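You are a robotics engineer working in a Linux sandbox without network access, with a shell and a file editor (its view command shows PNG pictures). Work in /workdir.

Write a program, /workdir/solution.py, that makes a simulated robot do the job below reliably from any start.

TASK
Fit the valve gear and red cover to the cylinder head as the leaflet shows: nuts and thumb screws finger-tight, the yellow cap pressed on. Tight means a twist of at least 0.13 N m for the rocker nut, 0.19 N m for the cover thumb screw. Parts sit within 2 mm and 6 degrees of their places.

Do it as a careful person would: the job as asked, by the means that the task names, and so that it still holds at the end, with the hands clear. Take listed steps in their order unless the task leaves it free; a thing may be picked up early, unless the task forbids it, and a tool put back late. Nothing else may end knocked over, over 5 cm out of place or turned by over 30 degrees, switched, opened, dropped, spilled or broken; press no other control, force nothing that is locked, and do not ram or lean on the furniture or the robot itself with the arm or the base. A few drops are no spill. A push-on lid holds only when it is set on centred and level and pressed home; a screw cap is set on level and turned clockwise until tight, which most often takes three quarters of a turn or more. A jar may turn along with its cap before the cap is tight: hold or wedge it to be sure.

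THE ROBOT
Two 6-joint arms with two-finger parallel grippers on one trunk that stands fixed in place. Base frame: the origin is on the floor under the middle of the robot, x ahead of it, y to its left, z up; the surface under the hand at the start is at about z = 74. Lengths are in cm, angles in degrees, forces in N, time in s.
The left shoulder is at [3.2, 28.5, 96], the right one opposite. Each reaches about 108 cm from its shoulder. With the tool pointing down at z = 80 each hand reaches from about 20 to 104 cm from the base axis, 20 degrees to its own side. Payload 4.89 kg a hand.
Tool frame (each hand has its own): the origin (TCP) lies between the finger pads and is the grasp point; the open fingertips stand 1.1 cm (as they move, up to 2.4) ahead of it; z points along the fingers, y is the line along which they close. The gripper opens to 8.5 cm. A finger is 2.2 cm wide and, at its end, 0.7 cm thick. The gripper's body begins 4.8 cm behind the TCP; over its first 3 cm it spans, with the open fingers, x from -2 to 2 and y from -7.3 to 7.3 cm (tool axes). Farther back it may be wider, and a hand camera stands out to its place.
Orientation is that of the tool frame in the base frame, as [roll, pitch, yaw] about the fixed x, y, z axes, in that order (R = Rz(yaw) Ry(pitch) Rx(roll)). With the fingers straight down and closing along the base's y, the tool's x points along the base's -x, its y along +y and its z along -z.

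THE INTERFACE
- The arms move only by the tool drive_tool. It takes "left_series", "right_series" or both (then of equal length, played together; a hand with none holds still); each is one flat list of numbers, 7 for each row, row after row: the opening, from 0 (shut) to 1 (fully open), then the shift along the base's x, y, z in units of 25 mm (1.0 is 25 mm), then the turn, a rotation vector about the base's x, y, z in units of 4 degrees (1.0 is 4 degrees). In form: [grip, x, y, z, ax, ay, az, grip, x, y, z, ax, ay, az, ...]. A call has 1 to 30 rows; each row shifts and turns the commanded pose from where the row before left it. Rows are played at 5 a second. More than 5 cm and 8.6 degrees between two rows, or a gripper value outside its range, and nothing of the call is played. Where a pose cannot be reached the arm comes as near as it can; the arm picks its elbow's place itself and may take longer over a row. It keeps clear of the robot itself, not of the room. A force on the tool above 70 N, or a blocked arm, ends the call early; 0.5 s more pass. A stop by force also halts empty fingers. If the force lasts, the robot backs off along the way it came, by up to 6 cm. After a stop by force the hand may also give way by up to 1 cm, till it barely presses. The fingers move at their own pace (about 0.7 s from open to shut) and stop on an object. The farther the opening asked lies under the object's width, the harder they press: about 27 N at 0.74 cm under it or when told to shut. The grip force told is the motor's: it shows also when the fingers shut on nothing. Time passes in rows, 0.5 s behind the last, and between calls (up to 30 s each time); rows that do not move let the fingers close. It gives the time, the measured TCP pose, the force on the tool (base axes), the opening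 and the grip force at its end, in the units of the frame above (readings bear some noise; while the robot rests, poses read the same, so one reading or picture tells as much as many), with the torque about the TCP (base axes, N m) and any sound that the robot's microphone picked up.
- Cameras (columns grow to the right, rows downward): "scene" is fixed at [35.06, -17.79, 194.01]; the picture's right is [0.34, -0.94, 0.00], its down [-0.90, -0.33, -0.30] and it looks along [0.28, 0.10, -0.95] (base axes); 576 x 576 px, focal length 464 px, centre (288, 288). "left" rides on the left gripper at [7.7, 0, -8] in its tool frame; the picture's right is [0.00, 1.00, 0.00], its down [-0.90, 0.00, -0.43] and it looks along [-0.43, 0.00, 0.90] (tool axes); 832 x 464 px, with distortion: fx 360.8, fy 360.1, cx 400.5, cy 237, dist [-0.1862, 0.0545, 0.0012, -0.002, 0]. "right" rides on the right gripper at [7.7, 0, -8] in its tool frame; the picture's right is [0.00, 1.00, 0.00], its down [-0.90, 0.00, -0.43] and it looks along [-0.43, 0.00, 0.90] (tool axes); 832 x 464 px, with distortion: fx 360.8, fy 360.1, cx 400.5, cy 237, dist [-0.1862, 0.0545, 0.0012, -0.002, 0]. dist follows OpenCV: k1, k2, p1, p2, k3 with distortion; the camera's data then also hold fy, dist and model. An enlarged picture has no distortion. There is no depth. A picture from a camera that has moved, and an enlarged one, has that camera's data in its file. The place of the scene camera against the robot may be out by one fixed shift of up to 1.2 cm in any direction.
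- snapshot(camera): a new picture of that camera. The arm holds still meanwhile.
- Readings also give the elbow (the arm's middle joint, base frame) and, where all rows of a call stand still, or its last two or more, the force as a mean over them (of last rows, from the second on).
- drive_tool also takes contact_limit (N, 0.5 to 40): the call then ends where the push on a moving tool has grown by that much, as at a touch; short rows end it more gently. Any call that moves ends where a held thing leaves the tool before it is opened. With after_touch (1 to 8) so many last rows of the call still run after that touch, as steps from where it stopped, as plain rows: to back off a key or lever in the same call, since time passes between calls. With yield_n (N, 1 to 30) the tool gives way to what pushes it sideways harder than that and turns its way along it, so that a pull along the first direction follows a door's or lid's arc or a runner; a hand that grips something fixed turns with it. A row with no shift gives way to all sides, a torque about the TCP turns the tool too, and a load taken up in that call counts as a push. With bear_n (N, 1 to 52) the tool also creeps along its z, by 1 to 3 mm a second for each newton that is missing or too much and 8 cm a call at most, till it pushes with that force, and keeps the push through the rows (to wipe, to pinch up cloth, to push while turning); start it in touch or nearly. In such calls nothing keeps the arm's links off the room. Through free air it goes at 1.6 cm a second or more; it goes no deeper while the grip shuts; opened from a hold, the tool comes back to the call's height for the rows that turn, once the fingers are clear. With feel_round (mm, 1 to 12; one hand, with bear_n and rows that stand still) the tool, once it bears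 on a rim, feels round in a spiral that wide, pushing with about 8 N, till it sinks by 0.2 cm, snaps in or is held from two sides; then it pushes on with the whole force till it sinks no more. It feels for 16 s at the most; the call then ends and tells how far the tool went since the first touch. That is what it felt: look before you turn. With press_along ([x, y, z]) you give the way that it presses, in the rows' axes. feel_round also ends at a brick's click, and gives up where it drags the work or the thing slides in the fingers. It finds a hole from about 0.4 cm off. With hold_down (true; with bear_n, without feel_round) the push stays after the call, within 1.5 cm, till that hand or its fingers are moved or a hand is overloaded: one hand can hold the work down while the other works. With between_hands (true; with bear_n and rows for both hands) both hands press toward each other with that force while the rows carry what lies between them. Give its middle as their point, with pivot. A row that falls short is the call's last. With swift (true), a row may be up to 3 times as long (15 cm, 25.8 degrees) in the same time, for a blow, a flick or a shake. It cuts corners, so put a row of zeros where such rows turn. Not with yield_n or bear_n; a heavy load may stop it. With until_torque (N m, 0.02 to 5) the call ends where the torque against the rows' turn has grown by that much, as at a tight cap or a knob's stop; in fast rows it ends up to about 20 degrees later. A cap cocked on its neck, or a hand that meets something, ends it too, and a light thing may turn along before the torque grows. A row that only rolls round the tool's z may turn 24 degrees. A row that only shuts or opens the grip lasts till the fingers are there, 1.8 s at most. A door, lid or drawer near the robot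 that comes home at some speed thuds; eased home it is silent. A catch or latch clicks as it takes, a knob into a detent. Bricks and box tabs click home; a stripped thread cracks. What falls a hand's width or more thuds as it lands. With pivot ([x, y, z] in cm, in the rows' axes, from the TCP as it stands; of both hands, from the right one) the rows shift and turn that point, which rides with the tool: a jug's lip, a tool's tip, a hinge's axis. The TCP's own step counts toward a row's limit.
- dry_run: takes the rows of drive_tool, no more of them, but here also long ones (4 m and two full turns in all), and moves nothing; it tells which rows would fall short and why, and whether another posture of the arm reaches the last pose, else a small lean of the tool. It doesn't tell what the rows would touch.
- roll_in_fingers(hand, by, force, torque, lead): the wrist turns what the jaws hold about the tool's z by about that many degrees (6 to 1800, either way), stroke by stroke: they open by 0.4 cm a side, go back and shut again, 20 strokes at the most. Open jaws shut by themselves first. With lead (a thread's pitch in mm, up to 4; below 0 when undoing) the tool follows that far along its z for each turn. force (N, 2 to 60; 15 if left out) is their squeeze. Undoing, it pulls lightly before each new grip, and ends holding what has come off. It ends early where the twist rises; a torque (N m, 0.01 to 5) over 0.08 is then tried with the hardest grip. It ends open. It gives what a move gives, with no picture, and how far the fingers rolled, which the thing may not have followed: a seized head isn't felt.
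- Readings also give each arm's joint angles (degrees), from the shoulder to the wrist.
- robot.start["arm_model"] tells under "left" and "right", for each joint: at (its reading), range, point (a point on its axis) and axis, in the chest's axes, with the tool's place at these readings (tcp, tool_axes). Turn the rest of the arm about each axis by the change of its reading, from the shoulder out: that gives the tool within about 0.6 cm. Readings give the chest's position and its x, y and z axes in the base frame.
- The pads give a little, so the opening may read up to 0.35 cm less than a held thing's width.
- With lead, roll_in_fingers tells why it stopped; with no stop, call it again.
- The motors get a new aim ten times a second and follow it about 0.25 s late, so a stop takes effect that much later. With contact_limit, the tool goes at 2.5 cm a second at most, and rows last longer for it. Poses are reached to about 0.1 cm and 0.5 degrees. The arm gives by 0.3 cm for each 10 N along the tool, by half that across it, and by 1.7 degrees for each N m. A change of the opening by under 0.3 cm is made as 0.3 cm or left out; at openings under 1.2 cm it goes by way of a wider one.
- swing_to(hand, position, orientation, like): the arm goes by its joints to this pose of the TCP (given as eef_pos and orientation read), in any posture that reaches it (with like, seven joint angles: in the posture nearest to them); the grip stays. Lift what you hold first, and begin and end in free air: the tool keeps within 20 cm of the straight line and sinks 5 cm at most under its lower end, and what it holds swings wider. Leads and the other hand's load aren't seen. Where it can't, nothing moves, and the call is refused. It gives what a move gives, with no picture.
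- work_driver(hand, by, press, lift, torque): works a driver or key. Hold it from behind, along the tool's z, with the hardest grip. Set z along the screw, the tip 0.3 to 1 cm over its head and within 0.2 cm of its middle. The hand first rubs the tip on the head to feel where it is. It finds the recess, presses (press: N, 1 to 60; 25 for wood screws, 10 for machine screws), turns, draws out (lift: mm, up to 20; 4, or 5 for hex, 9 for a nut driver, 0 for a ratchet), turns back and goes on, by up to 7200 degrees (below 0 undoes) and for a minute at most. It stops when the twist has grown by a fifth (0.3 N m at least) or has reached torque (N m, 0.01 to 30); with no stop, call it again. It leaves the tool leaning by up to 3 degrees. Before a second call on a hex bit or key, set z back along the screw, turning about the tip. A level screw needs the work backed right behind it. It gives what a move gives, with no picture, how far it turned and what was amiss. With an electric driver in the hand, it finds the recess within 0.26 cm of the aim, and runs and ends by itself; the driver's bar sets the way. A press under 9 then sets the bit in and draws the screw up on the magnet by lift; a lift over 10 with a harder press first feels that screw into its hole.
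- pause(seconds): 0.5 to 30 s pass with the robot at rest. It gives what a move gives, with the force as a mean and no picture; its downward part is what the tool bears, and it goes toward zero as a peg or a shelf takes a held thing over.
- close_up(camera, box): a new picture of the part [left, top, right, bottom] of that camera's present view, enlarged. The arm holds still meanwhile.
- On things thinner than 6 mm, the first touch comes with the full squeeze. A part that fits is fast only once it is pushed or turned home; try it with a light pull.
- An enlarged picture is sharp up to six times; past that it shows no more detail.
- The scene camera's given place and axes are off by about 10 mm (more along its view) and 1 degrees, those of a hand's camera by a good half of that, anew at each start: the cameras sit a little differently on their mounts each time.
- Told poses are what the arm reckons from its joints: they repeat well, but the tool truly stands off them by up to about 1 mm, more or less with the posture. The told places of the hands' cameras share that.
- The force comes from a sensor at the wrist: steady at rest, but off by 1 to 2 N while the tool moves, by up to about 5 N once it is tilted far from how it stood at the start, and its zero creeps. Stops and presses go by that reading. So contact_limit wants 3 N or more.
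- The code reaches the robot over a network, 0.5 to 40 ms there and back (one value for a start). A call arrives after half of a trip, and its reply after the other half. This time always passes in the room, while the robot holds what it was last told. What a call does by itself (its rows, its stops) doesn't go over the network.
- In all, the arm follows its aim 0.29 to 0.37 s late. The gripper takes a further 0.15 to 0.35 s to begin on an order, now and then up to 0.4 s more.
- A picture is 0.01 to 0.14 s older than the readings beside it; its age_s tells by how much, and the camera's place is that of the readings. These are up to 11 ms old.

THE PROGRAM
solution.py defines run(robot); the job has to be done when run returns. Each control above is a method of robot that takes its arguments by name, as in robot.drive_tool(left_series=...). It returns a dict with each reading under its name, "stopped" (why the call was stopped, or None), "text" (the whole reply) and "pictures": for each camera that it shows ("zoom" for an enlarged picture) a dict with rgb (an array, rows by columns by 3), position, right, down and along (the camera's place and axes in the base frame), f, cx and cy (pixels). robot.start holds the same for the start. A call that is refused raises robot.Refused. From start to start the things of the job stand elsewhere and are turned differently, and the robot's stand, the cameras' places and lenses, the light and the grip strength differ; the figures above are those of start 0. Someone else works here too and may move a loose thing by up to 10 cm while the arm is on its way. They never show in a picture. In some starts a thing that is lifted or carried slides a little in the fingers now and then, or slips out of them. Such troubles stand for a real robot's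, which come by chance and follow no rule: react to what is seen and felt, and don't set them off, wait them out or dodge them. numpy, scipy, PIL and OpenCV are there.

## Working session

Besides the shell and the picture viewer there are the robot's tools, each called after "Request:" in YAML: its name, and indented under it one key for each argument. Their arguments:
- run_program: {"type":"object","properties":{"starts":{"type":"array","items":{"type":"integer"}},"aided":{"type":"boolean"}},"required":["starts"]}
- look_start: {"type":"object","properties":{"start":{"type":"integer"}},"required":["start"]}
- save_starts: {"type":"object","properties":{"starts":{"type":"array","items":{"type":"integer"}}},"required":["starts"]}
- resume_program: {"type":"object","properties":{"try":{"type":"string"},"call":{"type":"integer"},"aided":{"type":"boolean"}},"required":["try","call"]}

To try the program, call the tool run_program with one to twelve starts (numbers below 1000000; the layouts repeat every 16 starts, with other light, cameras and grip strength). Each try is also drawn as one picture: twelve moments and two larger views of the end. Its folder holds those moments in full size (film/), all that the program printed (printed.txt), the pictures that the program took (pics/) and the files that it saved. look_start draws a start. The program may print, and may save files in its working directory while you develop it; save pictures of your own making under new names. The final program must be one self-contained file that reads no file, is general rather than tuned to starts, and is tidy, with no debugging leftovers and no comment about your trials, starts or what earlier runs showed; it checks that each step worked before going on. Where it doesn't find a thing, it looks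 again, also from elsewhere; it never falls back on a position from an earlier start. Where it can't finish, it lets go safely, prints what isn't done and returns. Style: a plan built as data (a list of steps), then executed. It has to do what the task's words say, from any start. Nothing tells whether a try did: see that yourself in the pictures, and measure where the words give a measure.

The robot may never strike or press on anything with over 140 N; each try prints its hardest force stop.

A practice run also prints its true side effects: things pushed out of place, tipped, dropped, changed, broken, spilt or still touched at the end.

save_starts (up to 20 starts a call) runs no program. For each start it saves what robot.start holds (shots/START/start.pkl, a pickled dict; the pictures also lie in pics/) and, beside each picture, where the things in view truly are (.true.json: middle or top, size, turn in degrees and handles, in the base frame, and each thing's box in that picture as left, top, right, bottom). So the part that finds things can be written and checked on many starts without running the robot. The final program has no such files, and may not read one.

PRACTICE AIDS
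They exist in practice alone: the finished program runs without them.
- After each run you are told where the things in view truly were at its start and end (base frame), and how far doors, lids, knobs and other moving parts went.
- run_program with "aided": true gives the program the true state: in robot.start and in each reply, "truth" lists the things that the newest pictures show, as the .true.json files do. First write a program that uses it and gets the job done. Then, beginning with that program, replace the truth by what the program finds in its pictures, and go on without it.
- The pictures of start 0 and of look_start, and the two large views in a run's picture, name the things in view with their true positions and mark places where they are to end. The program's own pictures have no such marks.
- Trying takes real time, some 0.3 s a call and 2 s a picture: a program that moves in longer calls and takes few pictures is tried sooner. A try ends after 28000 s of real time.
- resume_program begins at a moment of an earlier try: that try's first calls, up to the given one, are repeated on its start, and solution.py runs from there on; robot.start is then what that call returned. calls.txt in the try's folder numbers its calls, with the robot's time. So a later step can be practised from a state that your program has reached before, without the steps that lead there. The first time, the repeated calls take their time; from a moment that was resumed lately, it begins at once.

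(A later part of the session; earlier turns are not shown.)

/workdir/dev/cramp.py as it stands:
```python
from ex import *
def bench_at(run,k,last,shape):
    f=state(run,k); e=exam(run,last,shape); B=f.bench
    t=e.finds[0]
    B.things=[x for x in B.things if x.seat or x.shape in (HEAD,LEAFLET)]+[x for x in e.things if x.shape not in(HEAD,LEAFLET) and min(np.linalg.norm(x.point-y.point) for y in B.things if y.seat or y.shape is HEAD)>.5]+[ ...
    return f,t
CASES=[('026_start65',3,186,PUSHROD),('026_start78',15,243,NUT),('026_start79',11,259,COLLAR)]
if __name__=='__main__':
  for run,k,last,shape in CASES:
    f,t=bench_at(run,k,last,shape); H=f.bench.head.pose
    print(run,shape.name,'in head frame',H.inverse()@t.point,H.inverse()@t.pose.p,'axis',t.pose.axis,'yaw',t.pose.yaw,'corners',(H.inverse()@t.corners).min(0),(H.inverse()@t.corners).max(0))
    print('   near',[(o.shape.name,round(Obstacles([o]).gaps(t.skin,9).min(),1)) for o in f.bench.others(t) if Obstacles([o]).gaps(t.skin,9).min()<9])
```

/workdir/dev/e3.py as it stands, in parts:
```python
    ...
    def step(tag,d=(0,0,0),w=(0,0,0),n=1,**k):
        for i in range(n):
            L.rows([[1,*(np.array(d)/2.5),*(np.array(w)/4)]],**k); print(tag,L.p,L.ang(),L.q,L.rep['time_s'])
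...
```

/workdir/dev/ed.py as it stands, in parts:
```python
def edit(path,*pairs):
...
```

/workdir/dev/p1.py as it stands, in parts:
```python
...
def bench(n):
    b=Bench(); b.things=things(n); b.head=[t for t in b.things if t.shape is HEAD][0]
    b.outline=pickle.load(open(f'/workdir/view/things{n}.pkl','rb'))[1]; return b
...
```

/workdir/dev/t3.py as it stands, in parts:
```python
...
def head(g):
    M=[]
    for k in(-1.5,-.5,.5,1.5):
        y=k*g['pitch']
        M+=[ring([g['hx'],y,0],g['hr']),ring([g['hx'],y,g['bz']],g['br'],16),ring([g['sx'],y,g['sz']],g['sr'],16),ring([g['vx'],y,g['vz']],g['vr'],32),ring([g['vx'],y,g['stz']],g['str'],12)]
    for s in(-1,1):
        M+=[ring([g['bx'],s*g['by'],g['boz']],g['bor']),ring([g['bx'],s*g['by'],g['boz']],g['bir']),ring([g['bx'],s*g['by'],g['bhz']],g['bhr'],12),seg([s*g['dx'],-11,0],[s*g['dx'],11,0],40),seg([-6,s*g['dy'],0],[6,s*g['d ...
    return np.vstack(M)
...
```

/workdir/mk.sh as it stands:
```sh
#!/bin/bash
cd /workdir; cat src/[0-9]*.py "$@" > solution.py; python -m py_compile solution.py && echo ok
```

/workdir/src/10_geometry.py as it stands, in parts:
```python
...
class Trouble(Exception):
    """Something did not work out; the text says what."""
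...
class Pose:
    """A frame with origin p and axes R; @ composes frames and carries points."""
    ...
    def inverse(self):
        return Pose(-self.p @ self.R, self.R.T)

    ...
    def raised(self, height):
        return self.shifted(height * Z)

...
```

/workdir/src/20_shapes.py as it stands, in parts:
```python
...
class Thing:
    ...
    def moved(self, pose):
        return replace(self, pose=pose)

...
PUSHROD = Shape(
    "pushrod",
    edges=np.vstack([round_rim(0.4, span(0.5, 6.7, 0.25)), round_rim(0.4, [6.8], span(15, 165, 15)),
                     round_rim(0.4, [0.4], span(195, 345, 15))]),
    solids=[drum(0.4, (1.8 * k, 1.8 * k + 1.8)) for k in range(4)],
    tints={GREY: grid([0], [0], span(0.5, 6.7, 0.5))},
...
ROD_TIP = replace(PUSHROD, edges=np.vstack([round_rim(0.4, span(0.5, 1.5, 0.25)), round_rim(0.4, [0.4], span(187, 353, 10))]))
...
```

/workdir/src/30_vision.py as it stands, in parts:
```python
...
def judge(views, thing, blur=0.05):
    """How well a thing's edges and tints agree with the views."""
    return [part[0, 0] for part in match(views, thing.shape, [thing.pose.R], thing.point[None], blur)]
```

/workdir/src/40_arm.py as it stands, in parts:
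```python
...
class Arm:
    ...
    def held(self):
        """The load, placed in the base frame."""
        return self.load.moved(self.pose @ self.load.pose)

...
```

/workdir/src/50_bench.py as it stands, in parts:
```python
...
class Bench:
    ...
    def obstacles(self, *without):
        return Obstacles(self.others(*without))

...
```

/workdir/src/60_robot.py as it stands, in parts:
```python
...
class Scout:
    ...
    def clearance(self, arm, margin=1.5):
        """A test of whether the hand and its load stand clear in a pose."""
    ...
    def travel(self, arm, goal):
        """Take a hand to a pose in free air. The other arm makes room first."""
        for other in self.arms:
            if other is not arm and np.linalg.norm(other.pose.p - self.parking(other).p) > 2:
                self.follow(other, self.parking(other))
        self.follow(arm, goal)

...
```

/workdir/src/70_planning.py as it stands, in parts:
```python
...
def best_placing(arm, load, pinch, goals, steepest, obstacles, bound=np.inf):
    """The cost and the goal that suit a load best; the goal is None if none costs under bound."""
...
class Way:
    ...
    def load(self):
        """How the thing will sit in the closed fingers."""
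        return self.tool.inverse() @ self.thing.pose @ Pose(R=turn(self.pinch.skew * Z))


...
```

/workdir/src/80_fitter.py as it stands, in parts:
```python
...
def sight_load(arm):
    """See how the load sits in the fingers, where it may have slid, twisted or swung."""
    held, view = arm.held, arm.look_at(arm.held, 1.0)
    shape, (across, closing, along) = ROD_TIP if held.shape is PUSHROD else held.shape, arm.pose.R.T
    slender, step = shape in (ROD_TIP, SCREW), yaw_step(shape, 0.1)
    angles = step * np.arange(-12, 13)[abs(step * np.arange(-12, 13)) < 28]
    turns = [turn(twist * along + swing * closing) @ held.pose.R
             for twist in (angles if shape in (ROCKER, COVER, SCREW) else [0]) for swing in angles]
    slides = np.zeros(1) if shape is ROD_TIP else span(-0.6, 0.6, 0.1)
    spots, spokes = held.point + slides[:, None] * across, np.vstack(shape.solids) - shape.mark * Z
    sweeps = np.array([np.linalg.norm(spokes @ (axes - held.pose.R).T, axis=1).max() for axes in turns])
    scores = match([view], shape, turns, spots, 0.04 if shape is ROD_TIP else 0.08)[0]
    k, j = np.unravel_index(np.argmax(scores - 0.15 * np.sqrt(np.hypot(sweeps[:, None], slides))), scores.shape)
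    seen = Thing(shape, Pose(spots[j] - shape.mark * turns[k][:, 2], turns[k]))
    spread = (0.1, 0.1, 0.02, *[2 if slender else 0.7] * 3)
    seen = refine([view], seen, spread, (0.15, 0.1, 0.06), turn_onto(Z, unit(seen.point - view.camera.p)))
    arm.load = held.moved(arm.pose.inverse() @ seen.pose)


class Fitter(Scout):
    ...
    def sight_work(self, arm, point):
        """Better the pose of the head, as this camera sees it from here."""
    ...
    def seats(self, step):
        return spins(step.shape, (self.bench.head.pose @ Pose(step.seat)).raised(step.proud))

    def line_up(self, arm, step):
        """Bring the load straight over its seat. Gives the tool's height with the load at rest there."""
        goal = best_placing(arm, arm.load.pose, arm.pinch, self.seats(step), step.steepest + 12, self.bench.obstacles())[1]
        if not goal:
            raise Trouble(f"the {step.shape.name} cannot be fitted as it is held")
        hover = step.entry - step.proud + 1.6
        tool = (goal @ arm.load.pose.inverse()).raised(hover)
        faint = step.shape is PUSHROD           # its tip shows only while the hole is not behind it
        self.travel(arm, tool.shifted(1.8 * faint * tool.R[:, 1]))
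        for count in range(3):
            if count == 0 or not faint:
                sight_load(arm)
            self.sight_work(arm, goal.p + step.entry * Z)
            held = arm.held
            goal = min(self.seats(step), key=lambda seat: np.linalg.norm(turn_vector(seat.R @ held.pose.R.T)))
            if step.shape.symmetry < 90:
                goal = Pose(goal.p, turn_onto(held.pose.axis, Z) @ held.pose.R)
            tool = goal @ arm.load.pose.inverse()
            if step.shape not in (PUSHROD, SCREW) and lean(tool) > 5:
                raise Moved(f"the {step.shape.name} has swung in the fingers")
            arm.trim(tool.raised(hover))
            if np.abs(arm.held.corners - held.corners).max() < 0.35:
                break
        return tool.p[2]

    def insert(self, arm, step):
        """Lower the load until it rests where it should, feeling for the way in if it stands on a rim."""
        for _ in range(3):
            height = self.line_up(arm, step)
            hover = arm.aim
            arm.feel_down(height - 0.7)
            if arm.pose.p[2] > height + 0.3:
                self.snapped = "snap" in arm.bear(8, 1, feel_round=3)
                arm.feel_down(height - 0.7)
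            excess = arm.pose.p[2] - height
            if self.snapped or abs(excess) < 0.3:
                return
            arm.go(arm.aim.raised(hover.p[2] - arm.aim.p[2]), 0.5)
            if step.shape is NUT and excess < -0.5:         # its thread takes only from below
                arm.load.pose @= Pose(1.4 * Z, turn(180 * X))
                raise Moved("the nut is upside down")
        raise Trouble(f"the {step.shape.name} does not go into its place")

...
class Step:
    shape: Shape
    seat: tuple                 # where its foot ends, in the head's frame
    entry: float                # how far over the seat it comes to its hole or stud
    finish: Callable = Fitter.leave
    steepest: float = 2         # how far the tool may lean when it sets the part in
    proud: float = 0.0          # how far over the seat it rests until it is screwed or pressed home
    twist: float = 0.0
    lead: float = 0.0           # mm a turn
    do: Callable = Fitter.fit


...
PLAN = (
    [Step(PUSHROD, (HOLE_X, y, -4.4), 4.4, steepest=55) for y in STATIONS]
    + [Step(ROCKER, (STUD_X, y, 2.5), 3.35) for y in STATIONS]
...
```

```bash
cd /workdir && cat src/50_* src/60_* src/70_*
```

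```text
# ---------------------------------------------------------------- what stands on the bench

CELL = 0.25
ROWS, COLUMNS = span(28, 110, CELL), span(-70, 70, CELL)
CELLS = grid(ROWS, COLUMNS, [TABLE])
NEAR = ((28, 104), (-60, 60))       # where parts are sought
STOCK = {LEAFLET: 1, COVER: 1, BLOCK: 1, PUSHROD: 4, CAP: 1, ROCKER: 4, SCREW: 2, COLLAR: 4, NUT: 4}
PARTS = (CAP, ROCKER, SCREW, COLLAR, NUT, PUSHROD)


def patches(marked, width, rim=0.0):
    """The cells of each patch of marked cells that is at least so wide, with a rim round it; the largest first."""
    image = marked.reshape(len(ROWS), len(COLUMNS)).astype(np.uint8)
    image = cv2.morphologyEx(image, cv2.MORPH_OPEN, np.ones([round(width / CELL)] * 2))
    count, labels = cv2.connectedComponents(cv2.dilate(image, np.ones([1 + round(2 * rim / CELL)] * 2)))
    return sorted((CELLS[labels.ravel() == label] for label in range(1, count)), key=len, reverse=True)


def enclosing(cells):
    """The centre, the size and the yaw of the smallest rectangle round some cells."""
    return cv2.minAreaRect(cells[:, :2].astype(np.float32))


def likeness(views, thing):
    """About 1 for a thing that is there, under 0.6 for one that is not."""
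    edges, tints = judge(views, thing, 0.06 if views[0].close else 0.1)
    return edges / thing.shape.fair * min(1, 1.6 * tints)


def settle(views, thing, step, width=3):
    """Fit the place and the yaw of a rough match closely, and score it."""
    thing = refine(views, home_in(views, thing, step, 0.06, width), (0.3, 0.3, 0, 0, 0, 5), (0.2, 0.12, 0.08))
    return replace(thing, score=likeness(views, thing))


class Bench:
    """What is known of the bench: its outline, and the things on it."""

    def __init__(self):
        self.head = None
        self.things = []
        self.outline = None
        self.doubted = []               # finds that may not lie as they seemed to from afar

    def others(self, *without):
        return [thing for thing in self.things if thing not in without]

    def obstacles(self, *without):
        return Obstacles(self.others(*without))

    def loose(self, shape):
        return [thing for thing in self.things if thing.shape is shape and not thing.seat]

    def lacking(self, shape):
        return STOCK[shape] - sum(thing.shape is shape for thing in self.things)

    def doubts(self, find):
        return sum(old.shape is find.shape and np.linalg.norm(old.point - find.point) < 2 for old in self.doubted)

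    def burdened(self, thing):
        """Whether another part leans on this thing or lies across it."""
        return any(other.propped and (not thing.propped or other.point[2] > thing.point[2])
                   and Obstacles([thing]).gaps(other.skin).min() < 0.4
                   for shape in PARTS for other in self.loose(shape) if other is not thing and other.tilt > 1)

    @property
    def work(self):
        """What the next part goes onto: the head, or the cover once that is on."""
        return next((thing for thing in self.things if thing.shape is COVER and thing.seat), self.head)

    def place_work(self, pose):
        self.head.pose = pose
        for thing in self.things:
            if thing.seat:
                thing.pose = pose @ thing.seat

    def inside(self, points):
        """How far points lie within the outline of the mat."""
        return -(points[:, :2] @ self.outline[:, :2].T + self.outline[:, 2]).max(1)

    def admit(self, views, finds, least):
        """Add the finds that score at least so well, the best first, but none that a better one accounts for."""
        for find in sorted(finds, key=lambda thing: -thing.score):
            double = any(np.linalg.norm(old.point - find.point) < 0.85 * pinch.width
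                         for old in self.loose(find.shape) for pinch in find.shape.pinches[:1])
            if (find.score > least and self.lacking(find.shape) and not double
                    and self.obstacles().gaps(find.corners).min() > -0.6 and likeness(views, find) > 0.7 * least):
                self.things.append(find)
                views[:] = [view.without([find]) for view in views]

    def discover(self, views, shapes, least):
        """Add the lacking things of these shapes that lie on the mat in their usual way."""
        bare, finds = [view.without(self.things) for view in views], []
        for shape in filter(self.lacking, shapes):
            step = np.clip(shape.radius / 18, 0.25, 0.9)
            points = tinted(bare, shape, NEAR, step)
            for guess in search(bare, shape, shape.rests[0], points[self.inside(points) > 0], step,
                                2 * self.lacking(shape) + 3, self.obstacles()):
                if not self.doubts(guess):
                    finds.append(settle(bare, guess, step / 2))
        self.admit(bare, finds, least)

    def hiding_places(self, views):
        """Where which parts may lie: where something unknown covers the mat, and on top of the work."""
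        bare = [view.without(self.things) for view in views]
        covered = (tint_share(bare, MAT, CELLS + 0.5 * Z) < 0.55) & (self.inside(CELLS) > 0.5)
        unknown = [patch for patch in patches(covered, 0.5, 0.5) if np.abs(patch[:, 1]).max() < NEAR[1][1]
                   and np.mean(tint_share(bare, RED, patch + 0.5 * Z) > 0.5) < 0.15]
        top, slender = self.work.shape.solids[0][:, 2].max(), PUSHROD if self.work is self.head else SCREW
        tops = [(self.work.pose @ grid(span(-x, x, CELL), side * span(0, y, CELL), [top]), shapes) for side in (-1, 1)
                for x, y, shapes in ((6, 11.5, (CAP, ROCKER, COLLAR, NUT)), (4.2, 9.8, [slender]))]     # the rim looks like rods
        return [(patch, PARTS) for patch in unknown[:5]] + tops

    def recognise(self, views, place, shape):
        """How close views may show a part at a place, however it lies; one that leans is sought by its foot."""
        guesses, finds, obstacles = [], [], self.obstacles()
        for tilt in (*shape.rests, *shape.leans):
            model = replace(shape, mark=0.5) if tilt in shape.leans and tilt < 90 else shape
            guesses += [home_in(views, guess, CELL / 2, CELL / 2, 2) for guess in search(views, model, tilt, place, CELL, 2, obstacles)]
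        guesses = sorted(guesses, key=lambda thing: -thing.score)[:8]
        if shape is ROCKER:                     # it looks much the same with its ends or its faces swapped
            guesses += [guess.moved(guess.pose.turned(turn(180 * axis), guess.pose @ (0.6, 0, 0.7)))
                        for guess in guesses[:4] for axis in guess.pose.R.T]
        for guess in guesses:
            free = replace(refine(views, guess, (0.5, 0.5, 0.1, 8, 8, 8), (0.5, 0.3, 0.2, 0.12, 0.08, 0.06)), shape=shape)
            for find in [free] if free.propped else [refine(views, free.toppled(), (0.2, 0.2, 0, 0, 0, 3), (0.12, 0.06))]:
                if abs(find.corners[:, 2].min() - place[0, 2]) < 0.4 and Obstacles([find]).gaps(place + 0.5 * Z).min() < 0.2:
                    afloat = find.propped and obstacles.gaps(find.skin).min() > 0.6
                    finds.append(replace(find, score=likeness(views, find) - 0.1 * (afloat + self.doubts(find))))
        tint, probes = next(iter(shape.tints.items()))
        return [find for find in finds if np.nan_to_num(tint_share(views, tint, find.pose @ probes)).mean() >= shape.tinge]

    def discover_rods(self, views):
        """Add the pushrods that stand in the holes of their block."""
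        rods = [Thing(PUSHROD, block.pose @ Pose((0, y, 0.6))) for block in self.loose(BLOCK) for y in BLOCK_HOLES]
        for rod in rods:
            rod.score = judge(views, rod, 0.1)[0]
        rods.sort(key=lambda rod: -rod.score)
        self.things += [rod for rod in rods[:self.lacking(PUSHROD)] if rod.score > 0.19]

    def add_clutter(self, views, width, height, apart):
        """Note as boxes whatever else covers the mat, so far apart from known things and their shadows."""
        covered = tint_share([view.without(self.things) for view in views], MAT, CELLS) < 0.3
        for patch in patches(covered & (self.inside(CELLS) > 1) & (self.obstacles().gaps(CELLS, 9) > apart), width):
            centre, size, yaw = enclosing(patch)
            solid = box(*((-side / 2 - 0.5, side / 2 + 0.5) for side in size), (0, height))
            self.things.append(Thing(Shape("clutter", None, [solid], {}), Pose((*centre, TABLE), turn(yaw * Z))))

    def take_stock(self, views):
        """Find all that is not yet fitted anew, the big things first."""
        self.things = [thing for thing in self.things if thing.seat or thing.shape in (HEAD, LEAFLET)]
        mat = np.vstack(patches(tint_share(views, MAT, CELLS) > 0.5, 7))
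        self.outline = ConvexHull(cv2.boxPoints(enclosing(mat))).equations
        for shape in (LEAFLET, COVER, BLOCK):
            self.discover(views, [shape], 0.62)
        self.discover_rods(views)
        self.add_clutter(views, 5, 14, 1)
        self.discover(views, PARTS, 0.85)


# ---------------------------------------------------------------- moving about and looking round

OVERVIEWS = ((54, 24, -25), (54, 5, 0), (44, 14, 0), (64, 14, -10))          # x, y and yaw, for the left arm
CALIBRATION_VIEWS = (                                                        # yaw, tilt, distance, sideways
    (0, 0, 34, 0), (0, 0, 28, 10), (0, -25, 26, 0), (0, 0, 26, -10), (35, 10, 28, 0), (80, -15, 26, 7), (125, 0, 24, 0),
    (60, 20, 30, -7), (0, 0, 21, 0), (-45, 20, 24, 0), (-90, 0, 34, -8), (-135, -10, 26, 5), (-175, 0, 22, 0))
SURVEYS = (                                                                  # x, y, yaw, tilt, distance
    ((46, 12, 0, 15, 40), (46, 38, 0, 15, 40), (68, 38, 0, 15, 40), (68, 12, 0, 15, 40), (88, 12, 0, 8, 40), (88, 38, 0, 8, 40)),
    ((46, 6, 20, 5, 34), (46, 32, -20, 5, 34), (64, 44, -40, 10, 34), (62, 16, 60, 15, 34), (76, 4, 30, 25, 34),
     (80, 26, -30, 20, 34), (92, 20, 0, 0, 40), (90, 44, 0, 0, 40)))


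class Scout:
    """Moves the arms about the bench, clear of all that is known, and finds things."""

    def __init__(self, robot):
        self.robot = robot
        self.arms = [Arm(robot, "left"), Arm(robot, "right")]
        self.bench = Bench()
        self.surveys = 0

    # ---- travel

    def clearance(self, arm, margin=1.5):
        """A test of whether the hand and its load stand clear in a pose."""
        obstacles, points = self.bench.obstacles(), gripper_skin(round(max(arm.opening, arm.asked), 1))
        if arm.load:
            points = np.vstack([points, arm.load.skin])

        def clear(pose):
            body = arm.body(pose, points)
            return arm.slack(pose) >= 0 and body[:, 2].min() > TABLE + margin and obstacles.gaps(body).min() > margin
        return clear

    def low_way(self, arm, goal):
        """The first part of the way to a high goal: it rises only where it must, so a load cannot fall far."""
        clear, poses = self.clearance(arm), [arm.aim]
        ahead = 3 * unit((goal.p - arm.aim.p) * (1, 1, 0) + 1e-9)
        while poses[-1].p[2] < goal.p[2] - 2 and arm.slack(poses[-1].raised(2)) >= 0:
            level = arm.between(poses[-1], goal.raised(poses[-1].p[2] - goal.p[2]), 2.0)
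            poses += takewhile(lambda pose: clear(pose) and clear(pose.shifted(ahead)), level)
            poses.append(poses[-1].raised(2 * (arm.slack(poses[-1].raised(2)) >= 0)))
        return poses[1:]

    def route(self, arm, goal):
        """The lowest way up, across and down to the goal that keeps the hand and its load clear."""
        clear = self.clearance(arm)

        def climb(pose, height):
            """Straight up as far as the arm reaches, and the rest of the way toward the shoulder."""
            top = pose
            while top.p[2] < height - 0.05 and arm.slack(top.raised(min(1, height - top.p[2]))) >= 0:
                top = top.raised(min(1, height - top.p[2]))
            inner = top.raised(height - top.p[2])
            for _ in range(20):
                if arm.slack(inner) < 0:
                    inner = inner.shifted(unit((arm.shoulder - inner.p) * (1, 1, 0)))
            return top, inner

        for extra in span(0, 30, 2):
            height = max(arm.aim.p[2], goal.p[2]) + extra
            stops = [*climb(arm.aim, height), *climb(goal, height)[::-1]]
            if all(clear(pose) for a, b in zip(stops, stops[1:]) for pose in arm.between(a, b, 2.0)):
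                return stops
        raise Trouble(f"the {arm.side} arm finds no clear way")

    def travel(self, arm, goal):
        """Take a hand to a pose in free air. The other arm makes room first."""
        for other in self.arms:
            if other is not arm and np.linalg.norm(other.pose.p - self.parking(other).p) > 2:
                self.follow(other, self.parking(other))
        self.follow(arm, goal)

    def follow(self, arm, goal):
        if arm.load and not arm.drive(self.low_way(arm, goal)):
            raise Trouble(f"the {arm.side} arm did not get through ({arm.stopped})")
        for stop in self.route(arm, goal) + [goal]:
            if stop.p[2] < min(arm.aim.p[2] - 1, 92):
                arm.go(stop, step=1.0, contact_limit=10)
            elif np.linalg.norm(stop.p - arm.aim.p) > 0.15 or not np.allclose(stop.R, arm.aim.R, atol=0.002):
                arm.go(stop, step=3.0 if arm.load else 4.5)

    @staticmethod
    def parking(arm):
        return Pose((42, 56 * arm.sign, 110), pointing_down(0))

    def can_stand(self, arm, pose, margin=2.5):
        body = arm.body(pose, gripper_skin(FULL_OPENING))
        return arm.slack(pose) > 0.5 and self.bench.obstacles().gaps(body).min() > margin

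    # ---- finding the head, and calibrating on it

    def find_head(self):
        for (x, y, yaw), arm in product(OVERVIEWS, self.arms):
            self.travel(arm, Pose((x, y * arm.sign, 114), pointing_down(yaw * arm.sign)))
            view = arm.look()
            arm.mat = view.mat_chroma()
            guesses = search([view], HEAD, 0, tinted([view], HEAD, ((45, 92), (-30, 30)), 0.6), 0.6, 8)
            head = max((home_in([view], guess, 0.3, 0.15, 5) for guess in guesses), key=lambda thing: thing.score)
            head = refine([view], head, (1, 1, 0.7, 0, 0, 3), (0.4, 0.3, 0.2))
            if judge([view], head, 0.15)[0] > 0.45:
                self.bench.head = head
                self.bench.things.append(head)
                return
        raise Trouble("the cylinder head was not found")

    def calibrate(self, arm):
        """Find how the camera sits on the hand, from views of the head from all sides."""
        head = self.bench.head
        for farther in (0, 4):
            arm.mount, views = CAMERA, []
            for yaw, tilt, distance, sideways in CALIBRATION_VIEWS:
                axes = pointing_down(yaw * arm.sign, tilt)
                pose = arm.aimed(head.point + Z + sideways * arm.sign * axes[:, 1], distance + farther, axes)
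                if self.can_stand(arm, pose):
                    self.travel(arm, pose)
                    views.append(arm.look(head.point + Z, 17))
                    if arm.mat is None:
                        arm.mat = arm.look().mat_chroma()
            if views and fit_mount(views, head):
                return
        raise Trouble(f"the {arm.side} camera could not be calibrated")

    # ---- finding the parts

    def lookout(self, arm, point, yaw, tilt, distance):
        """A pose high over the bench from which the camera sees a point, leaning outward if need be."""
        for less in range(0, 60, 4):
            pose = arm.aimed(point, distance + less / 4, pointing_down(yaw, tilt - less))
            pose = pose.raised(max(0, (98 if self.bench.loose(LEAFLET) else 104) - pose.p[2]))
            if self.can_stand(arm, pose):
                return pose
        return None

    def survey(self):
        """Look over the whole bench with both cameras, from other places than last time."""
        views = []
        for arm in sorted(self.arms, key=lambda arm: abs(arm.pose.p[1])):
            for x, y, yaw, tilt, distance in SURVEYS[self.surveys % len(SURVEYS)]:
                if pose := self.lookout(arm, np.array([x, y * arm.sign, TABLE]), yaw * arm.sign, tilt, distance):
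                    self.travel(arm, pose)
                    if arm.asked < FULL_OPENING:
                        arm.set_opening(FULL_OPENING)
                    views.append(arm.look())
        self.surveys += 1
        self.bench.take_stock(views)
        self.seek_tumbled(self.bench.hiding_places(views))
        self.bench.add_clutter(views, 0.75, 2, 3)

    def seek_tumbled(self, places):
        """Look closely for lacking parts that have tumbled or lean on something; weak finds wait for better ones."""
        weak = []
        for place, shapes in places:
            shapes = list(filter(self.bench.lacking, shapes))
            views = self.look_round(place, shapes) if shapes else []
            if len(views) > 1:
                finds = [find for shape in shapes for find in self.bench.recognise(views, place, shape)]
                self.bench.admit(views, finds, 0.85)
                weak += [(find, views) for find in finds]
        for find, views in sorted(weak, key=lambda pair: -pair[0].score):
            self.bench.admit(views, [find], 0.6)

    def look_round(self, place, shapes):
        """Views of a place from all sides that leave room for these shapes, without what is known."""
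        point = (place.min(0) + place.max(0)) / 2 + Z
        size = max(np.ptp(place, axis=0).max() + 4, *(2.2 * shape.radius for shape in shapes))
        arm, views = max(self.arms, key=lambda arm: arm.sign * point[1]), []
        for yaw in (110, 20, -70, -160):
            if pose := self.lookout(arm, point, yaw * arm.sign, -4, 32):
                self.travel(arm, pose)
                views.append(arm.look(point, size).without(self.bench.things, 0.1))
        return views

    def get_ready(self):
        """Find the head, calibrate both cameras on it, and find the parts."""
        self.find_head()
        for arm in self.arms:
            self.calibrate(arm)
        while self.surveys < 3 and any(self.bench.lacking(shape) for shape in STOCK):
            self.survey()


# ---------------------------------------------------------------- choosing how to hold and place a thing

LOOK = 8.0          # the height over a grasp from which a thing is first looked at
HOVER = 0.3         # allows for the fingers' sweep as they open over the mat


def grasps(thing, fitting):
    """Ways to pinch a thing as it lies that keep the fingertips off its support: pinch, tool pose and drawback.

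    For fitting, a thing is held by its first pinch, as near to the middle of the pads as may be,
    with its foot in sight of the camera.
    """
    corners, pinches = thing.corners, thing.shape.pinches
    floor = max(TABLE, corners[:, 2].min())
    for pinch in pinches[:1] if fitting else pinches:
        point, drawback = thing.pose @ pinch.point, (pinch is not pinches[0]) + abs(pinch.skew) / 25
        for closing in pinch.closings @ thing.pose.R.T:
            room = min(pinch.drop, point[2] - floor - 0.15 - (pinch.width / 2 + 1.1) * abs(closing[2]))
            for tilt in range(-48, 49, 8) if abs(closing[2]) < 0.6 else ():
                axis = turn(tilt * closing) @ unit(closing * closing[2] - Z)
                across = np.cross(closing, axis)
                depths = {aside: min(pinch.drop, (room - (1.1 - aside) * abs(across[2])) / -axis[2])
                          for aside in (0, 0.35, 0.7, 0.9, -0.7)}       # toward the lower corner of the pads
                best = next((aside for aside in depths if depths[aside] > 0.5 * pinch.drop), 0.9)
                for aside in [best] if fitting else {best, 0, 0.7, -0.7}:
                    back = finger_reach(pinch.width) - min(depths[aside], pinch.past)
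                    tool = Pose(point + np.copysign(1, across[2]) * aside * across - back * axis, np.c_[across, closing, axis])
                    in_hand = (tool.inverse() @ corners).min(0)
                    if depths[aside] > 0.15 and in_hand[2] > -4.3 and not (fitting and (tool.inverse() @ thing.pose.p)[0] < -1.5):
                        yield pinch, tool, drawback + (aside != best)


def spins(shape, pose, step=15):
    """The poses in which a shape looks the same as in this one."""
    return [pose @ Pose(R=turn(angle * Z)) for angle in range(0, 360, shape.symmetry or step)]


def hovering(shape, poses):
    return [goal.raised(HOVER) for pose in poses for goal in spins(shape, pose, 30)]


def lean(tool):
    return angle_between(tool.axis, -Z)


def off_table(tool, opening):
    heights = gripper_skin(opening) @ tool.R[2] + tool.p[2] - TABLE
    return heights.min() > 0.05 and heights[-len(HAND_SKIN):].min() > 0.9


def strain(arm, tool):
    """How awkward a pose is for an arm; infinite if it cannot get there from above."""
    slack = min(arm.slack(tool), arm.slack(tool.raised(LOOK)))
    if slack < 0.7 or any(np.linalg.norm(pose.p - tool.p) < 12 and np.linalg.norm(turn_vector(pose.R @ tool.R.T)) < 25
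                          for pose in arm.balked):
        return np.inf
    return (max(0, 1 - slack / 4) + (lean(tool) / 30) ** 2 + (tool.R[2, 1] / 0.25) ** 2 + (arm.roll(tool) / 130) ** 2
            + max(0, -arm.sign * tool.p[1] / 25) ** 2)


def crowding(arm, tool, opening, obstacles):
    """How near the hand comes to other things; infinite if it would touch them."""
    body = arm.body(tool, gripper_skin(opening))
    hand = body[len(gripper_skin(opening)) - len(HAND_SKIN):]
    gap = min(obstacles.gaps(body, 1.5).min(), obstacles.gaps(hand, 2.0).min() - 0.5, hand[:, 2].min() - TABLE - 0.8)
    return np.inf if gap < 0.1 or body[:, 2].min() < TABLE + 0.05 else 1.5 * (1 - gap / 1.5) ** 2


def best_placing(arm, load, pinch, goals, steepest, obstacles, bound=np.inf):
    """The cost and the goal that suit a load best; the goal is None if none costs under bound."""
    tools, best = [(goal @ load.inverse(), goal) for goal in goals if -goal.R[2] @ load.R[2] > np.cos(np.radians(steepest))], None
    options = [(strain(arm, tool), tool, goal) for tool, goal in tools if off_table(tool, pinch.opening)]
    for cost, tool, goal in sorted(options, key=lambda option: option[0]):
        if cost >= bound:
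            break
        cost += crowding(arm, tool, pinch.opening, obstacles)
        if cost < bound:
            bound, best = cost, goal
    return bound, best


@dataclass
class Way:
    """A way to pick up a thing."""
    arm: Arm
    thing: Thing
    pinch: Pinch
    tool: Pose

    @property
    def load(self):
        """How the thing will sit in the closed fingers."""
        return self.tool.inverse() @ self.thing.pose @ Pose(R=turn(self.pinch.skew * Z))


def best_way(arms, thing, goals, steepest, obstacles, fitting):
    """The easiest way to take a thing so that it can be set down at one of the goals, or None."""
    ups, options = np.reshape([goal.R[2] for goal in goals], (-1, 3)), []
    for (pinch, tool, drawback), arm in product(grasps(thing, fitting), arms):
        way = Way(arm, thing, pinch, tool)
        if np.any(-ups @ way.load.R[2] > np.cos(np.radians(steepest))) and off_table(tool, pinch.opening):
            options.append((strain(arm, tool) + drawback, way))
    bound, best = np.inf, None
    for cost, way in sorted(options, key=lambda option: option[0]):
        if cost >= bound:
            break
        cost += crowding(way.arm, way.tool, way.pinch.opening, obstacles)
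        if cost < bound:
            eyes = [(way.tool.raised(height) @ way.arm.mount).p for height in (LOOK, 2)]
            cost += sum(2.0 for eye in eyes if not obstacles.in_sight(thing.point, eye))
            placing, goal = best_placing(way.arm, way.load, way.pinch, goals, steepest, obstacles, bound - cost)
            if goal:
                bound, best = cost + placing, way
    return best


def release_tilts(thing):
    """The tilts with which a thing may be let go, the best first; it drops the last bit into a rest."""
    rests = thing.shape.rests[:thing.shape.rests.index(thing.rest) + 1]
    return [rest + short * np.sign(thing.tilt - rest)
            for rest in rests for short in (0, 22) if short <= abs(thing.tilt - rest)]


def free_poses(bench, thing, tilt):
    """Poses with this tilt in which a thing can be left on a roomy patch of the mat, within easy reach."""
    spots, obstacles = grid(span(40, 70, 2), span(-44, 44, 2), [TABLE]), bench.obstacles(thing)
    room = np.minimum(obstacles.gaps(spots, 16), bench.inside(spots))
    distance = np.linalg.norm(spots - thing.point, axis=1)
    merit = np.minimum(room, 8 + 0.5 * thing.shape.radius) - 0.02 * distance - 3 * (distance < 10)
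    poses = []
    for _ in range(3):
        spot = spots[merit.argmax()]
        merit[np.linalg.norm(spots - spot, axis=1) < 8] = -np.inf
        for sample, yaw in product(thing.shape.lying(tilt), range(0, 360, 30)):
            left = sample.moved(sample.pose.turned(turn(yaw * Z), sample.middle).shifted((spot - sample.middle) * (1, 1, 0)))
            if min(obstacles.gaps(left.skin).min(), bench.inside(left.corners).min()) > 1:
                poses.append(left.pose)
    return poses
```

```bash
cd /workdir && cat dev/dbg.py dev/rodlook.py rs.sh tr.sh; ls dev; ls; nproc; free -g
```

```text
# ---- debug wrapper (development only)
import pickle as _pk, time as _time, io as _io, base64 as _b64, sys as _sys
np.set_printoptions(precision=2,suppress=True,linewidth=200)
TAG=['']; NV=[0]; NC=[0]; RESUME=None; UNTIL=99; TRUTH=[None]
_SH={s.name:s for s in (HEAD,*STOCK)}
def _trace(*a):
    with open('trace.txt','a') as f: print(*a,file=f)
def _log(e):
    with open('log.pkl','ab') as f: _pk.dump(e,f)
_vinit=View.__init__
def _view(self,picture,arm,close):
    _vinit(self,picture,arm,close)
    who=[f.f_code.co_name for f in (_sys._getframe(k) for k in (2,3,4))]
    who=[w for w in who if w not in('look','look_at','_w','_inspect')][0]
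    _log(dict(tag=TAG[0]+who,close=close,side=arm.side,p=arm.pose.p,R=arm.pose.R,opening=arm.opening,mount=(arm.mount.p,arm.mount.R),mat=arm.mat,
        pic={k:v for k,v in picture.items() if k!='rgb'},png=cv2.imencode('.png',self.photo.rgb,[cv2.IMWRITE_PNG_COMPRESSION,1])[1]))
    self.index=NV[0]; NV[0]+=1; _trace('  view',self.index,who)
View.__init__=_view
_refine=refine
def refine(views,thing,*a,**k):
    out=_refine(views,thing,*a,**k); name=thing.shape.name; P=out.pose
    if len(views)==1 or _sys._getframe(2).f_code.co_name=='sight':
        with open('fits.pkl','ab') as f: _pk.dump((views[-1].index,name,P.p,P.R),f)
        if TAG[0]:
            _trace('    fit',name,P.p,'yaw %.1f axis'%P.yaw,P.axis,'moved',P.p-thing.pose.p,'edges %.2f'%judge(views,out,.1)[0])
    return out
_sl=sight_load
def sight_load(arm):
    a=arm.load; _sl(arm); b=arm.load; d=np.abs(a.corners-b.corners).max()
    _trace('    load',b.point,'shift',b.point-a.point,'turn',turn_vector(b.pose.R@a.pose.R.T).round(1))
    if d>.25: print('  slide',a.shape.name,NV[0]-1,b.point-a.point,turn_vector(b.pose.R@a.pose.R.T).round(1))
class _Proxy:
    def __init__(s,robot): s._r=robot; s.start=robot.start; s.Refused=robot.Refused
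    def __getattr__(s,name):
        def call(**k):
            NC[0]+=1
            r=getattr(s._r,name)(**k)
            if r.get('truth'): TRUTH[0]=r['truth']
            if name not in('close_up','snapshot'):
                side=k.get('hand') or ('left' if 'left_series' in k else 'right')
                rows=np.reshape(k.get(side+'_series',np.zeros(7)),(-1,7))
                _trace(NC[0],name[:5],side[0],len(rows),np.round(rows[:,1:4].sum(0)*2.5,2),{a:b for a,b in k.items() if 'series' not in a and a!='hand'} or '',
                    '->',r[side+'_eef_pos'],r[side+'_orientation'],'F',r[side+'_wrist_force'],'M',r[side+'_moment'],'w',r[side+'_grip_width'],(r['stopped'] or '')[:60],
                    *[l for l in r['text'].split('\n') if ':' in l and not l.startswith(('left','right','chest','time','stopped'))],'t',r['time_s'])
            return r
        return call
class _P(_pk.Pickler):
    def persistent_id(s,o):
        if isinstance(o,_Proxy): return 'robot'
        if isinstance(o,Shape) and _SH.get(o.name) is o: return o.name
        if isinstance(o,Step): return next(k for k,p in enumerate(PLAN) if p is o)
        if isinstance(o,Pinch): return next((sh.name,k) for sh in _SH.values() for k,p in enumerate(sh.pinches) if p is o)
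        if isinstance(o,type) and globals().get(o.__name__) is o and o.__module__==Pose.__module__: return ('class',o.__name__,0)
def _load(data,robot):
    class U(_pk.Unpickler):
        def persistent_load(s,i):
            if i=='robot': return robot
            if isinstance(i,int): return PLAN[i]
            if isinstance(i,tuple): return globals()[i[1]] if len(i)==3 else _SH[i[0]].pinches[i[1]]
            return _SH[i]
    return U(_io.BytesIO(data)).load()
def _save(fitter,k):
    with open(f'state_{k:02d}.pkl','wb') as f: _P(f,protocol=4).dump((fitter,k,NC[0]))
class _Done(BaseException): pass
_fit=Fitter.carry_out
def _w(self,step):
    k=next(i for i,s in enumerate(PLAN) if s is step); _save(self,k)
    if k>=UNTIL: raise _Done
    TAG[0]=f'{k}:'; _trace('==== step',k,step.shape.name,'call',NC[0]); print(f'[{k}]',end='')
    return _fit(self,step)
_sv=Scout.survey
def _survey(self):
    _sv(self); b=self.bench; print('(survey c%d v%d lacks %s)'%(NC[0],NV[0],' '.join(s.name for s in STOCK for _ in range(b.lacking(s)))),end=' ')
    _trace('   stock',*['\n      %s %s %s %.2f'%(t.shape.name,t.point,t.pose.axis if t.tilt>1 else '',t.score) for t in b.things if t.shape.pinches and not t.seat])
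    if TRUTH[0]: _trace('   truth',*['\n      %s'%({k:v for k,v in t.items() if k in ('name','centre','size','turn')},) for t in TRUTH[0]])
Scout.survey=_survey
_rc=Bench.recognise
def _recognise(self,views,place,shape):
    F=_rc(self,views,place,shape)
    _trace('<exam v%d %s'%(NV[0],place.mean(0).round()),*['%s %s tilt %.0f %.2f'%(t.shape.name,t.point.round(1),t.tilt,t.score) for t in sorted(F,key=lambda t:-t.score)[:2]])
    for t in sorted(F,key=lambda t:-t.score)[:1]:
        if t.score>.56: print('<v%d %s %s t%.0f %.2f>'%(NV[0],t.shape.name,t.point.round(),t.tilt,t.score),end=' ')
    with open('exams.pkl','ab') as f: _pk.dump(([v.index for v in views],place,shape.name,[(t.pose.p,t.pose.R,t.score) for t in F],[(t.shape.name,t.pose.p,t.pose.R,t.shape.solids) for t in self.things]),f)
    return F
Bench.recognise=_recognise
Fitter.carry_out=_w
_run=run
def run(robot):
    global Fitter
    robot=_Proxy(robot)
    try:
        if RESUME:
            fitter,k,NC[0]=_load(_b64.b64decode(RESUME),robot)
            _resume(fitter,k)
        else: _run(robot)
    except _Done: print('stopped for debugging at call',NC[0])
def _resume(fitter,k):
    for step in PLAN[k:]: fitter.carry_out(step)
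    _save(fitter,len(PLAN))
    fitter.withdraw()
_ins=Fitter.inspect
def _inspect(self,arm,thing,step,felt=False):
    try: return _ins(self,arm,thing,step,felt)
    finally: _trace('   inspected',step.shape.name,'rolled',self.rolled,'felt',felt)
Fitter.inspect=_inspect

_lu=Fitter.line_up
def _line_up(self,arm,step):
    keep=arm.load
    for x,y,h,tilt,yaw in ((-12,4.8,2,0,0),(-9,4.8,3.6,0,0),(-6.8,4.8,5,0,0),(-5.8,4.8,5,0,0),(-5.8,4.8,3.6,0,0),(-5.8,4.8,2.5,0,0),(-4.8,4.8,5,0,0),(-4.4,4.8,2.5,12,0),(-2.8,4.8,1.8,0,0),(-5.8,4.8,3.6,0,160),(-9,4.8,3.6,0,160)):
        R=pointing_down(yaw,tilt); tip=self.bench.head.pose@np.array([x,y,h])
        tool=Pose(tip-R@keep.pose.p,R)
        if arm.slack(tool)<1: continue
        self.travel(arm,tool); sight_load(arm)
        print((x,h,tilt,yaw),'v%d sw %.1f e %.2f'%(NV[0]-1,turn_vector(arm.load.pose.R@keep.pose.R.T)[1],_last[0]),end=' | '); arm.load=keep
    raise _Done
Fitter.line_up=_line_up
_last=[0]; _rf2=refine
def refine(views,thing,*a,**k):
    out=_rf2(views,thing,*a,**k); _last[0]=judge(views,out,.04)[0]; return out
#!/bin/bash
# rs.sh RUN STEP [UNTIL] [extra files]: build solution.py to resume at that step
cd /workdir; f=runs/$1/state_$(printf %02d $2).pkl
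python - <<E > /tmp/resume.py
import base64
print('RESUME=%r'%base64.b64encode(open('$f','rb').read()).decode()); print('UNTIL=${3:-99}')
E
grep -h "==== step $2 " runs/$1/trace.txt || tail -1 runs/$1/printed.txt
./mk.sh dev/dbg.py /tmp/resume.py "${@:4}"
#!/bin/bash
# tr.sh RUN STEP : compact trace of a step
sed -n "/==== step $2 /,/==== step $(($2+1)) /p" /workdir/runs/$1/trace.txt | grep -v "{'name'\|   truth\|view [0-9]* \(survey\|look_round\)" | sed -e 's/ M \[[^]]*\]//' -e "s/{'contact_limit': \([0-9]*\)}/cl\1/" -e 's/stopped in row \([0-9]*\).*force on the tool.*/TOUCH\1/' -e 's/ t [0-9.]*$//' -e 's/drive //' -e 's/  */ /g' -e 's/, /,/g' | cut -c1-170
agree.py
base0.py
cases.py
cramp.py
crop.py
dbg.py
drop.py
e1.py
e2.py
e3.py
e4.py
e5.py
e6.py
e7.py
e8.py
e9.py
ed.py
ex.py
fit0.py
flip.py
geo0.py
ik.py
kin.py
mc.py
mem.py
mkscrew.py
mont.py
o1.py
o10.py
o11.py
o12.py
o2.py
o3.py
o4.py
o5.py
o6.py
o7.py
o8.py
o9.py
off.py
p1.py
pk.py
q.py
redo.py
rodlook.py
rx.py
sc.py
scramble.py
self.py
sheet.py
sl.py
slip.py
slips.py
st.py
sv.py
sw.py
t1.py
t10.py
t11.py
t2.py
t3.py
t4.py
t5.py
t6.py
t7.py
t8.py
t9.py
tr.py
tr2.py
tw.py
v.py
__pycache__
dev
mk.sh
pics
rs.sh
runs
shots
solution.py
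src
src_bak_026
src_bak_028
start0
tr.sh
view
2
               total        used        free      shared  buff/cache   available
Mem:               3           0           3           0           0           3
Swap:              0           0           0
```

```bash
cd /workdir && cat dev/ed.py && cat dev/mc.py dev/tw.py dev/st.py && ls runs | tail -20
```

```text
def edit(path,*pairs):
    path='/workdir/'+path; s=open(path).read()
    for a,b in pairs:
        if isinstance(a,tuple):
            i=s.index(a[0]); j=s.index(a[1],i) if a[1] else len(s); s=s[:i]+b+s[j:]
        else:
            assert s.count(a)==1,(path,a,s.count(a)); s=s.replace(a,b)
    open(path,'w').write(s)
from tw import *
import copy as cp
shape=SH[sys.argv[1].replace('_',' ')]; N=int(sys.argv[2]); rng=np.random.default_rng(int(sys.argv[3]) if len(sys.argv)>3 else 0)
K={PUSHROD:2,ROCKER:6,COLLAR:10,NUT:14,SCREW:20,CAP:21}[shape]; res=[]
for n in range(N):
    run=rng.choice(['026_start70','026_start77','026_start73'] if K<21 else ['026_start70','026_start77']); f=state(run,K); B=f.bench
    t=B.loose(shape)[0]; B.things.remove(t); O=B.obstacles(); H=Obstacles([B.head])
    tilt=rng.choice(shape.rests) if shape is not CAP else 0
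    while True:
        s=rng.choice(shape.lying(tilt)); s=s.moved(s.pose.turned(turn(rng.uniform(0,360)*Z),s.middle))
        p=B.head.pose@np.array([rng.uniform(-14,14),rng.uniform(-21,21),0]); s=s.moved(s.pose.shifted((p-s.middle)*(1,1,0)))
        g=H.gaps(s.corners).min()
        if 0<g<1.5 and O.gaps(s.corners).min()>0 and Obstacles([s]).gaps(np.vstack([o.corners for o in B.things])).min()>0: break
    B.things.append(s); r=try_way(f,PLAN[K],s); res.append(not r.startswith('NONE'))
    if not res[-1] or 'v' in sys.argv: print(run[-2:],'tilt',tilt,(B.head.pose.inverse()@s.middle).round(1),'yaw %.0f gap %.1f'%(s.pose.yaw-B.head.pose.yaw,g),[(o.shape.name,round(Obstacles([o]).gaps(s.skin,9).min(),1)) for o in B.others(s,B.head) if not o.seat and Obstacles([o]).gaps(s.skin,9).min()<4],r,flush=True)
print(shape.name,sum(res),'/',N)
from cramp import *
def try_way(f,step,t):
    t0=time.time()
    w=f.way_to_fit(step,t,t.pose)
    if w: return 'fit lean %.0f'%lean(w.tool)
    for tilt in release_tilts(t):
        poses=[p for p in free_poses(f.bench,t,tilt) if tilt!=t.shape.rests[0] or f.way_to_fit(step,t,p)]
        if w:=best_way(f.arms,t,hovering(t.shape,poses),70,f.bench.obstacles(t),fitting=False):
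            return 'to tilt %.0f pinch %.1f skew %d lean %.0f in hand %s %s %.1fs'%(tilt,w.pinch.width,w.pinch.skew,lean(w.tool),w.tool.inverse()@(t.pose@w.pinch.point),w.arm.side,time.time()-t0)
    return 'NONE %.1fs'%(time.time()-t0)
if __name__=='__main__':
  for run,k,last,shape in CASES:
    f,t=bench_at(run,k,last,shape); print(run,try_way(f,PLAN[k],t))
# load a saved state offline
from v import *
import io
class _Dummy:
    def __setstate__(s,st): s.__dict__.update(st if isinstance(st,dict) else {})
def state(run,k,robot=None):
    class U(pickle.Unpickler):
        def persistent_load(s,i):
            if i=='robot': return robot
            if isinstance(i,int): return PLAN[i]
            if isinstance(i,tuple): return globals()[i[1]] if len(i)==3 else SH[i[0]].pinches[i[1]]
            return SH[i]
    return U(open(f'/workdir/runs/{run}/state_{k:02d}.pkl','rb')).load()[0]
027_start87
027_start88
027_start89
028_start100
028_start101
028_start102
028_start103
028_start104
028_start105
028_start106
028_start107
028_start108
028_start109
029_start108
030_start100
030_start102
030_start104
030_start107
030_start108
030_start109
```

```bash
cd /workdir/dev && export OMP_NUM_THREADS=1 OPENBLAS_NUM_THREADS=1 && python - <<'E'
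from ed import edit
edit('src/80_fitter.py',
('''    angles = step * np.arange(-12, 13)[abs(step * np.arange(-12, 13)) < 28]
''','''    angles = [step * k for k in range(-22, 23) if abs(step * k) < 28 and (abs(k) <= 12 or shape is ROD_TIP)]
'''),
('''    arm.load = held.moved(arm.pose.inverse() @ seen.pose)
''','''    if shape is not ROD_TIP or judge([view], seen, 0.04)[0] > 0.42:
        arm.load = held.moved(arm.pose.inverse() @ seen.pose)
'''),
(('    def line_up(self','            self.sight_work(arm, goal.p + step.entry * Z)\n            held'),
'''    def best_seat(self, arm, step):
        goal = best_placing(arm, arm.load.pose, arm.pinch, self.seats(step), step.steepest + 12, self.bench.obstacles())[1]
        if not goal:
            raise Trouble(f"the {step.shape.name} cannot be fitted as it is held")
        return goal

    def sight_held_rod(self, arm, step):
        """A pushrod mirrors the ground under it, so it stands out only over the rim of the deck."""
        rim = self.bench.head.pose @ (-6.5, np.clip(step.seat[1], -4.8, 4.8), 4.5)
        tool = Pose(rim, self.best_seat(arm, step).R) @ arm.load.pose.inverse()
        if self.clearance(arm)(tool):
            self.travel(arm, tool)
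            sight_load(arm)

    def line_up(self, arm, step):
        """Bring the load straight over its seat. Gives the tool's height with the load at rest there."""
        if step.shape is PUSHROD:
            self.sight_held_rod(arm, step)
        goal, hover = self.best_seat(arm, step), step.entry - step.proud + 1.6
        self.travel(arm, (goal @ arm.load.pose.inverse()).raised(hover))
        for _ in range(3):
            if step.shape is not PUSHROD:
                sight_load(arm)
'''),
('if self.snapped or abs(excess) < 0.3:','if self.snapped or abs(excess) < step.leeway:'),
('''    proud: float = 0.0 ''','''    leeway: float = 0.3         # how near to that it has to come before the fingers let go
    proud: float = 0.0 '''),
('4.4, steepest=55)','4.4, steepest=55, leeway=1.5)'),
)
edit('src/80_fitter.py',
('''    leeway: float = 0.3         # how near to that it has to come before the fingers let go
    proud: float = 0.0          # how far over the seat it rests until it is screwed or pressed home
''','''    proud: float = 0.0          # how far over the seat it rests until it is screwed or pressed home
    leeway: float = 0.3         # how near to that it has to come before the fingers let go
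'''))
E
cd /workdir && ./mk.sh && cat dev/v.py | head -60 && cat runs/030_start108/calls.txt | tail -3; grep -h "==== step [01] " runs/028_start10[0-9]/trace.txt
```

```text
ok
# v.py RUN idx... : sheet of views with the last fits drawn
from off import *
SH={s.name:s for s in (HEAD,LEAFLET,BLOCK,PUSHROD,ROCKER,COLLAR,NUT,COVER,SCREW,CAP)}
def fits(run):
    out={}
    with open(f'/workdir/runs/{run}/fits.pkl','rb') as f:
        while True:
            try: i,n,p,R=pickle.load(f)
            except EOFError: return out
            if n in SH: out.setdefault(i,{})[n]=Thing(SH[n],Pose(p,R))
def full(run): return run if os.path.isdir(f'/workdir/runs/{run}') else os.path.basename(glob.glob(f'/workdir/runs/{run}*')[0])
if __name__=='__main__':
    run=full(sys.argv[1]); idx=[]
    for a in sys.argv[2:]:
        if a[0].isdigit(): idx+=list(range(int(a.split('-')[0]),int(a.split('-')[-1])+1))
    F=fits(run); ims=[]
    for v in run_views(run,idx=idx):
        im=show(v,[] if 'raw' in sys.argv else F.get(v.index,{}).values(),mask='mask' in sys.argv)
        if 'crop' in sys.argv:
            h,w=im.shape[:2]; im=np.ascontiguousarray(im[:,(w-h)//2:(w+h)//2]); cv2.putText(im,f'{v.index} {v.tag}',(5,h-10),0,.8,(0,255,255),2)
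        ims.append(im)
    cols=next((int(a[1:]) for a in sys.argv if a[0]=='c' and a[1:].isdigit()),3)
    sheet(ims,'/workdir/view/a.png',cols)
149 256.7 s drive_tool
150 258.0 s drive_tool
151 258.0 s close_up
==== step 0 pushrod call 130
==== step 1 pushrod call 154
==== step 0 pushrod call 134
==== step 1 pushrod call 162
==== step 0 pushrod call 125
==== step 1 pushrod call 149
==== step 0 pushrod call 124
==== step 1 pushrod call 157
==== step 0 pushrod call 154
==== step 1 pushrod call 182
==== step 0 pushrod call 121
==== step 1 pushrod call 148
==== step 0 pushrod call 116
==== step 1 pushrod call 142
==== step 0 pushrod call 159
==== step 1 pushrod call 342
==== step 0 pushrod call 114
==== step 1 pushrod call 139
==== step 0 pushrod call 140
==== step 1 pushrod call 168
```

```bash
cd /workdir/dev && export OMP_NUM_THREADS=1 OPENBLAS_NUM_THREADS=1 && (time timeout 250 python mc.py thumb_screw 14 1) 2>&1 | tail -12 & 
cd /workdir/dev && export OMP_NUM_THREADS=1 OPENBLAS_NUM_THREADS=1 && (time timeout 250 python mc.py pushrod 14 1) 2>&1 | tail -12; wait
```

```text
77 tilt 90 [-8.   5.9 -5.5] yaw 102 gap 0.4 [('rocker', np.float64(3.8))] NONE 4.0s
77 tilt 90 [-9.  -4.4 -5.5] yaw -111 gap 0.8 [('collar', np.float64(2.0)), ('nut', np.float64(3.4)), ('nut', np.float64(3.1))] NONE 4.1s
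70 tilt 90 [ 7.4  8.3 -5.4] yaw 93 gap 0.3 [('pushrod block', np.float64(2.4)), ('collar', np.float64(1.3))] NONE 4.3s
pushrod 11 / 14

real	0m48.519s
user	0m46.827s
sys	0m0.138s
77 tilt 81.9 [ 8.  17.4 -4.4] yaw -69 gap 1.4 [('pushrod block', np.float64(0.1))] NONE 11.9s
thumb screw 13 / 14

real	3m18.921s
user	3m16.209s
sys	0m0.152s
```

```bash
cd /workdir && ./rs.sh 028_start108 0 4
```

```text
==== step 0 pushrod call 114
ok
```

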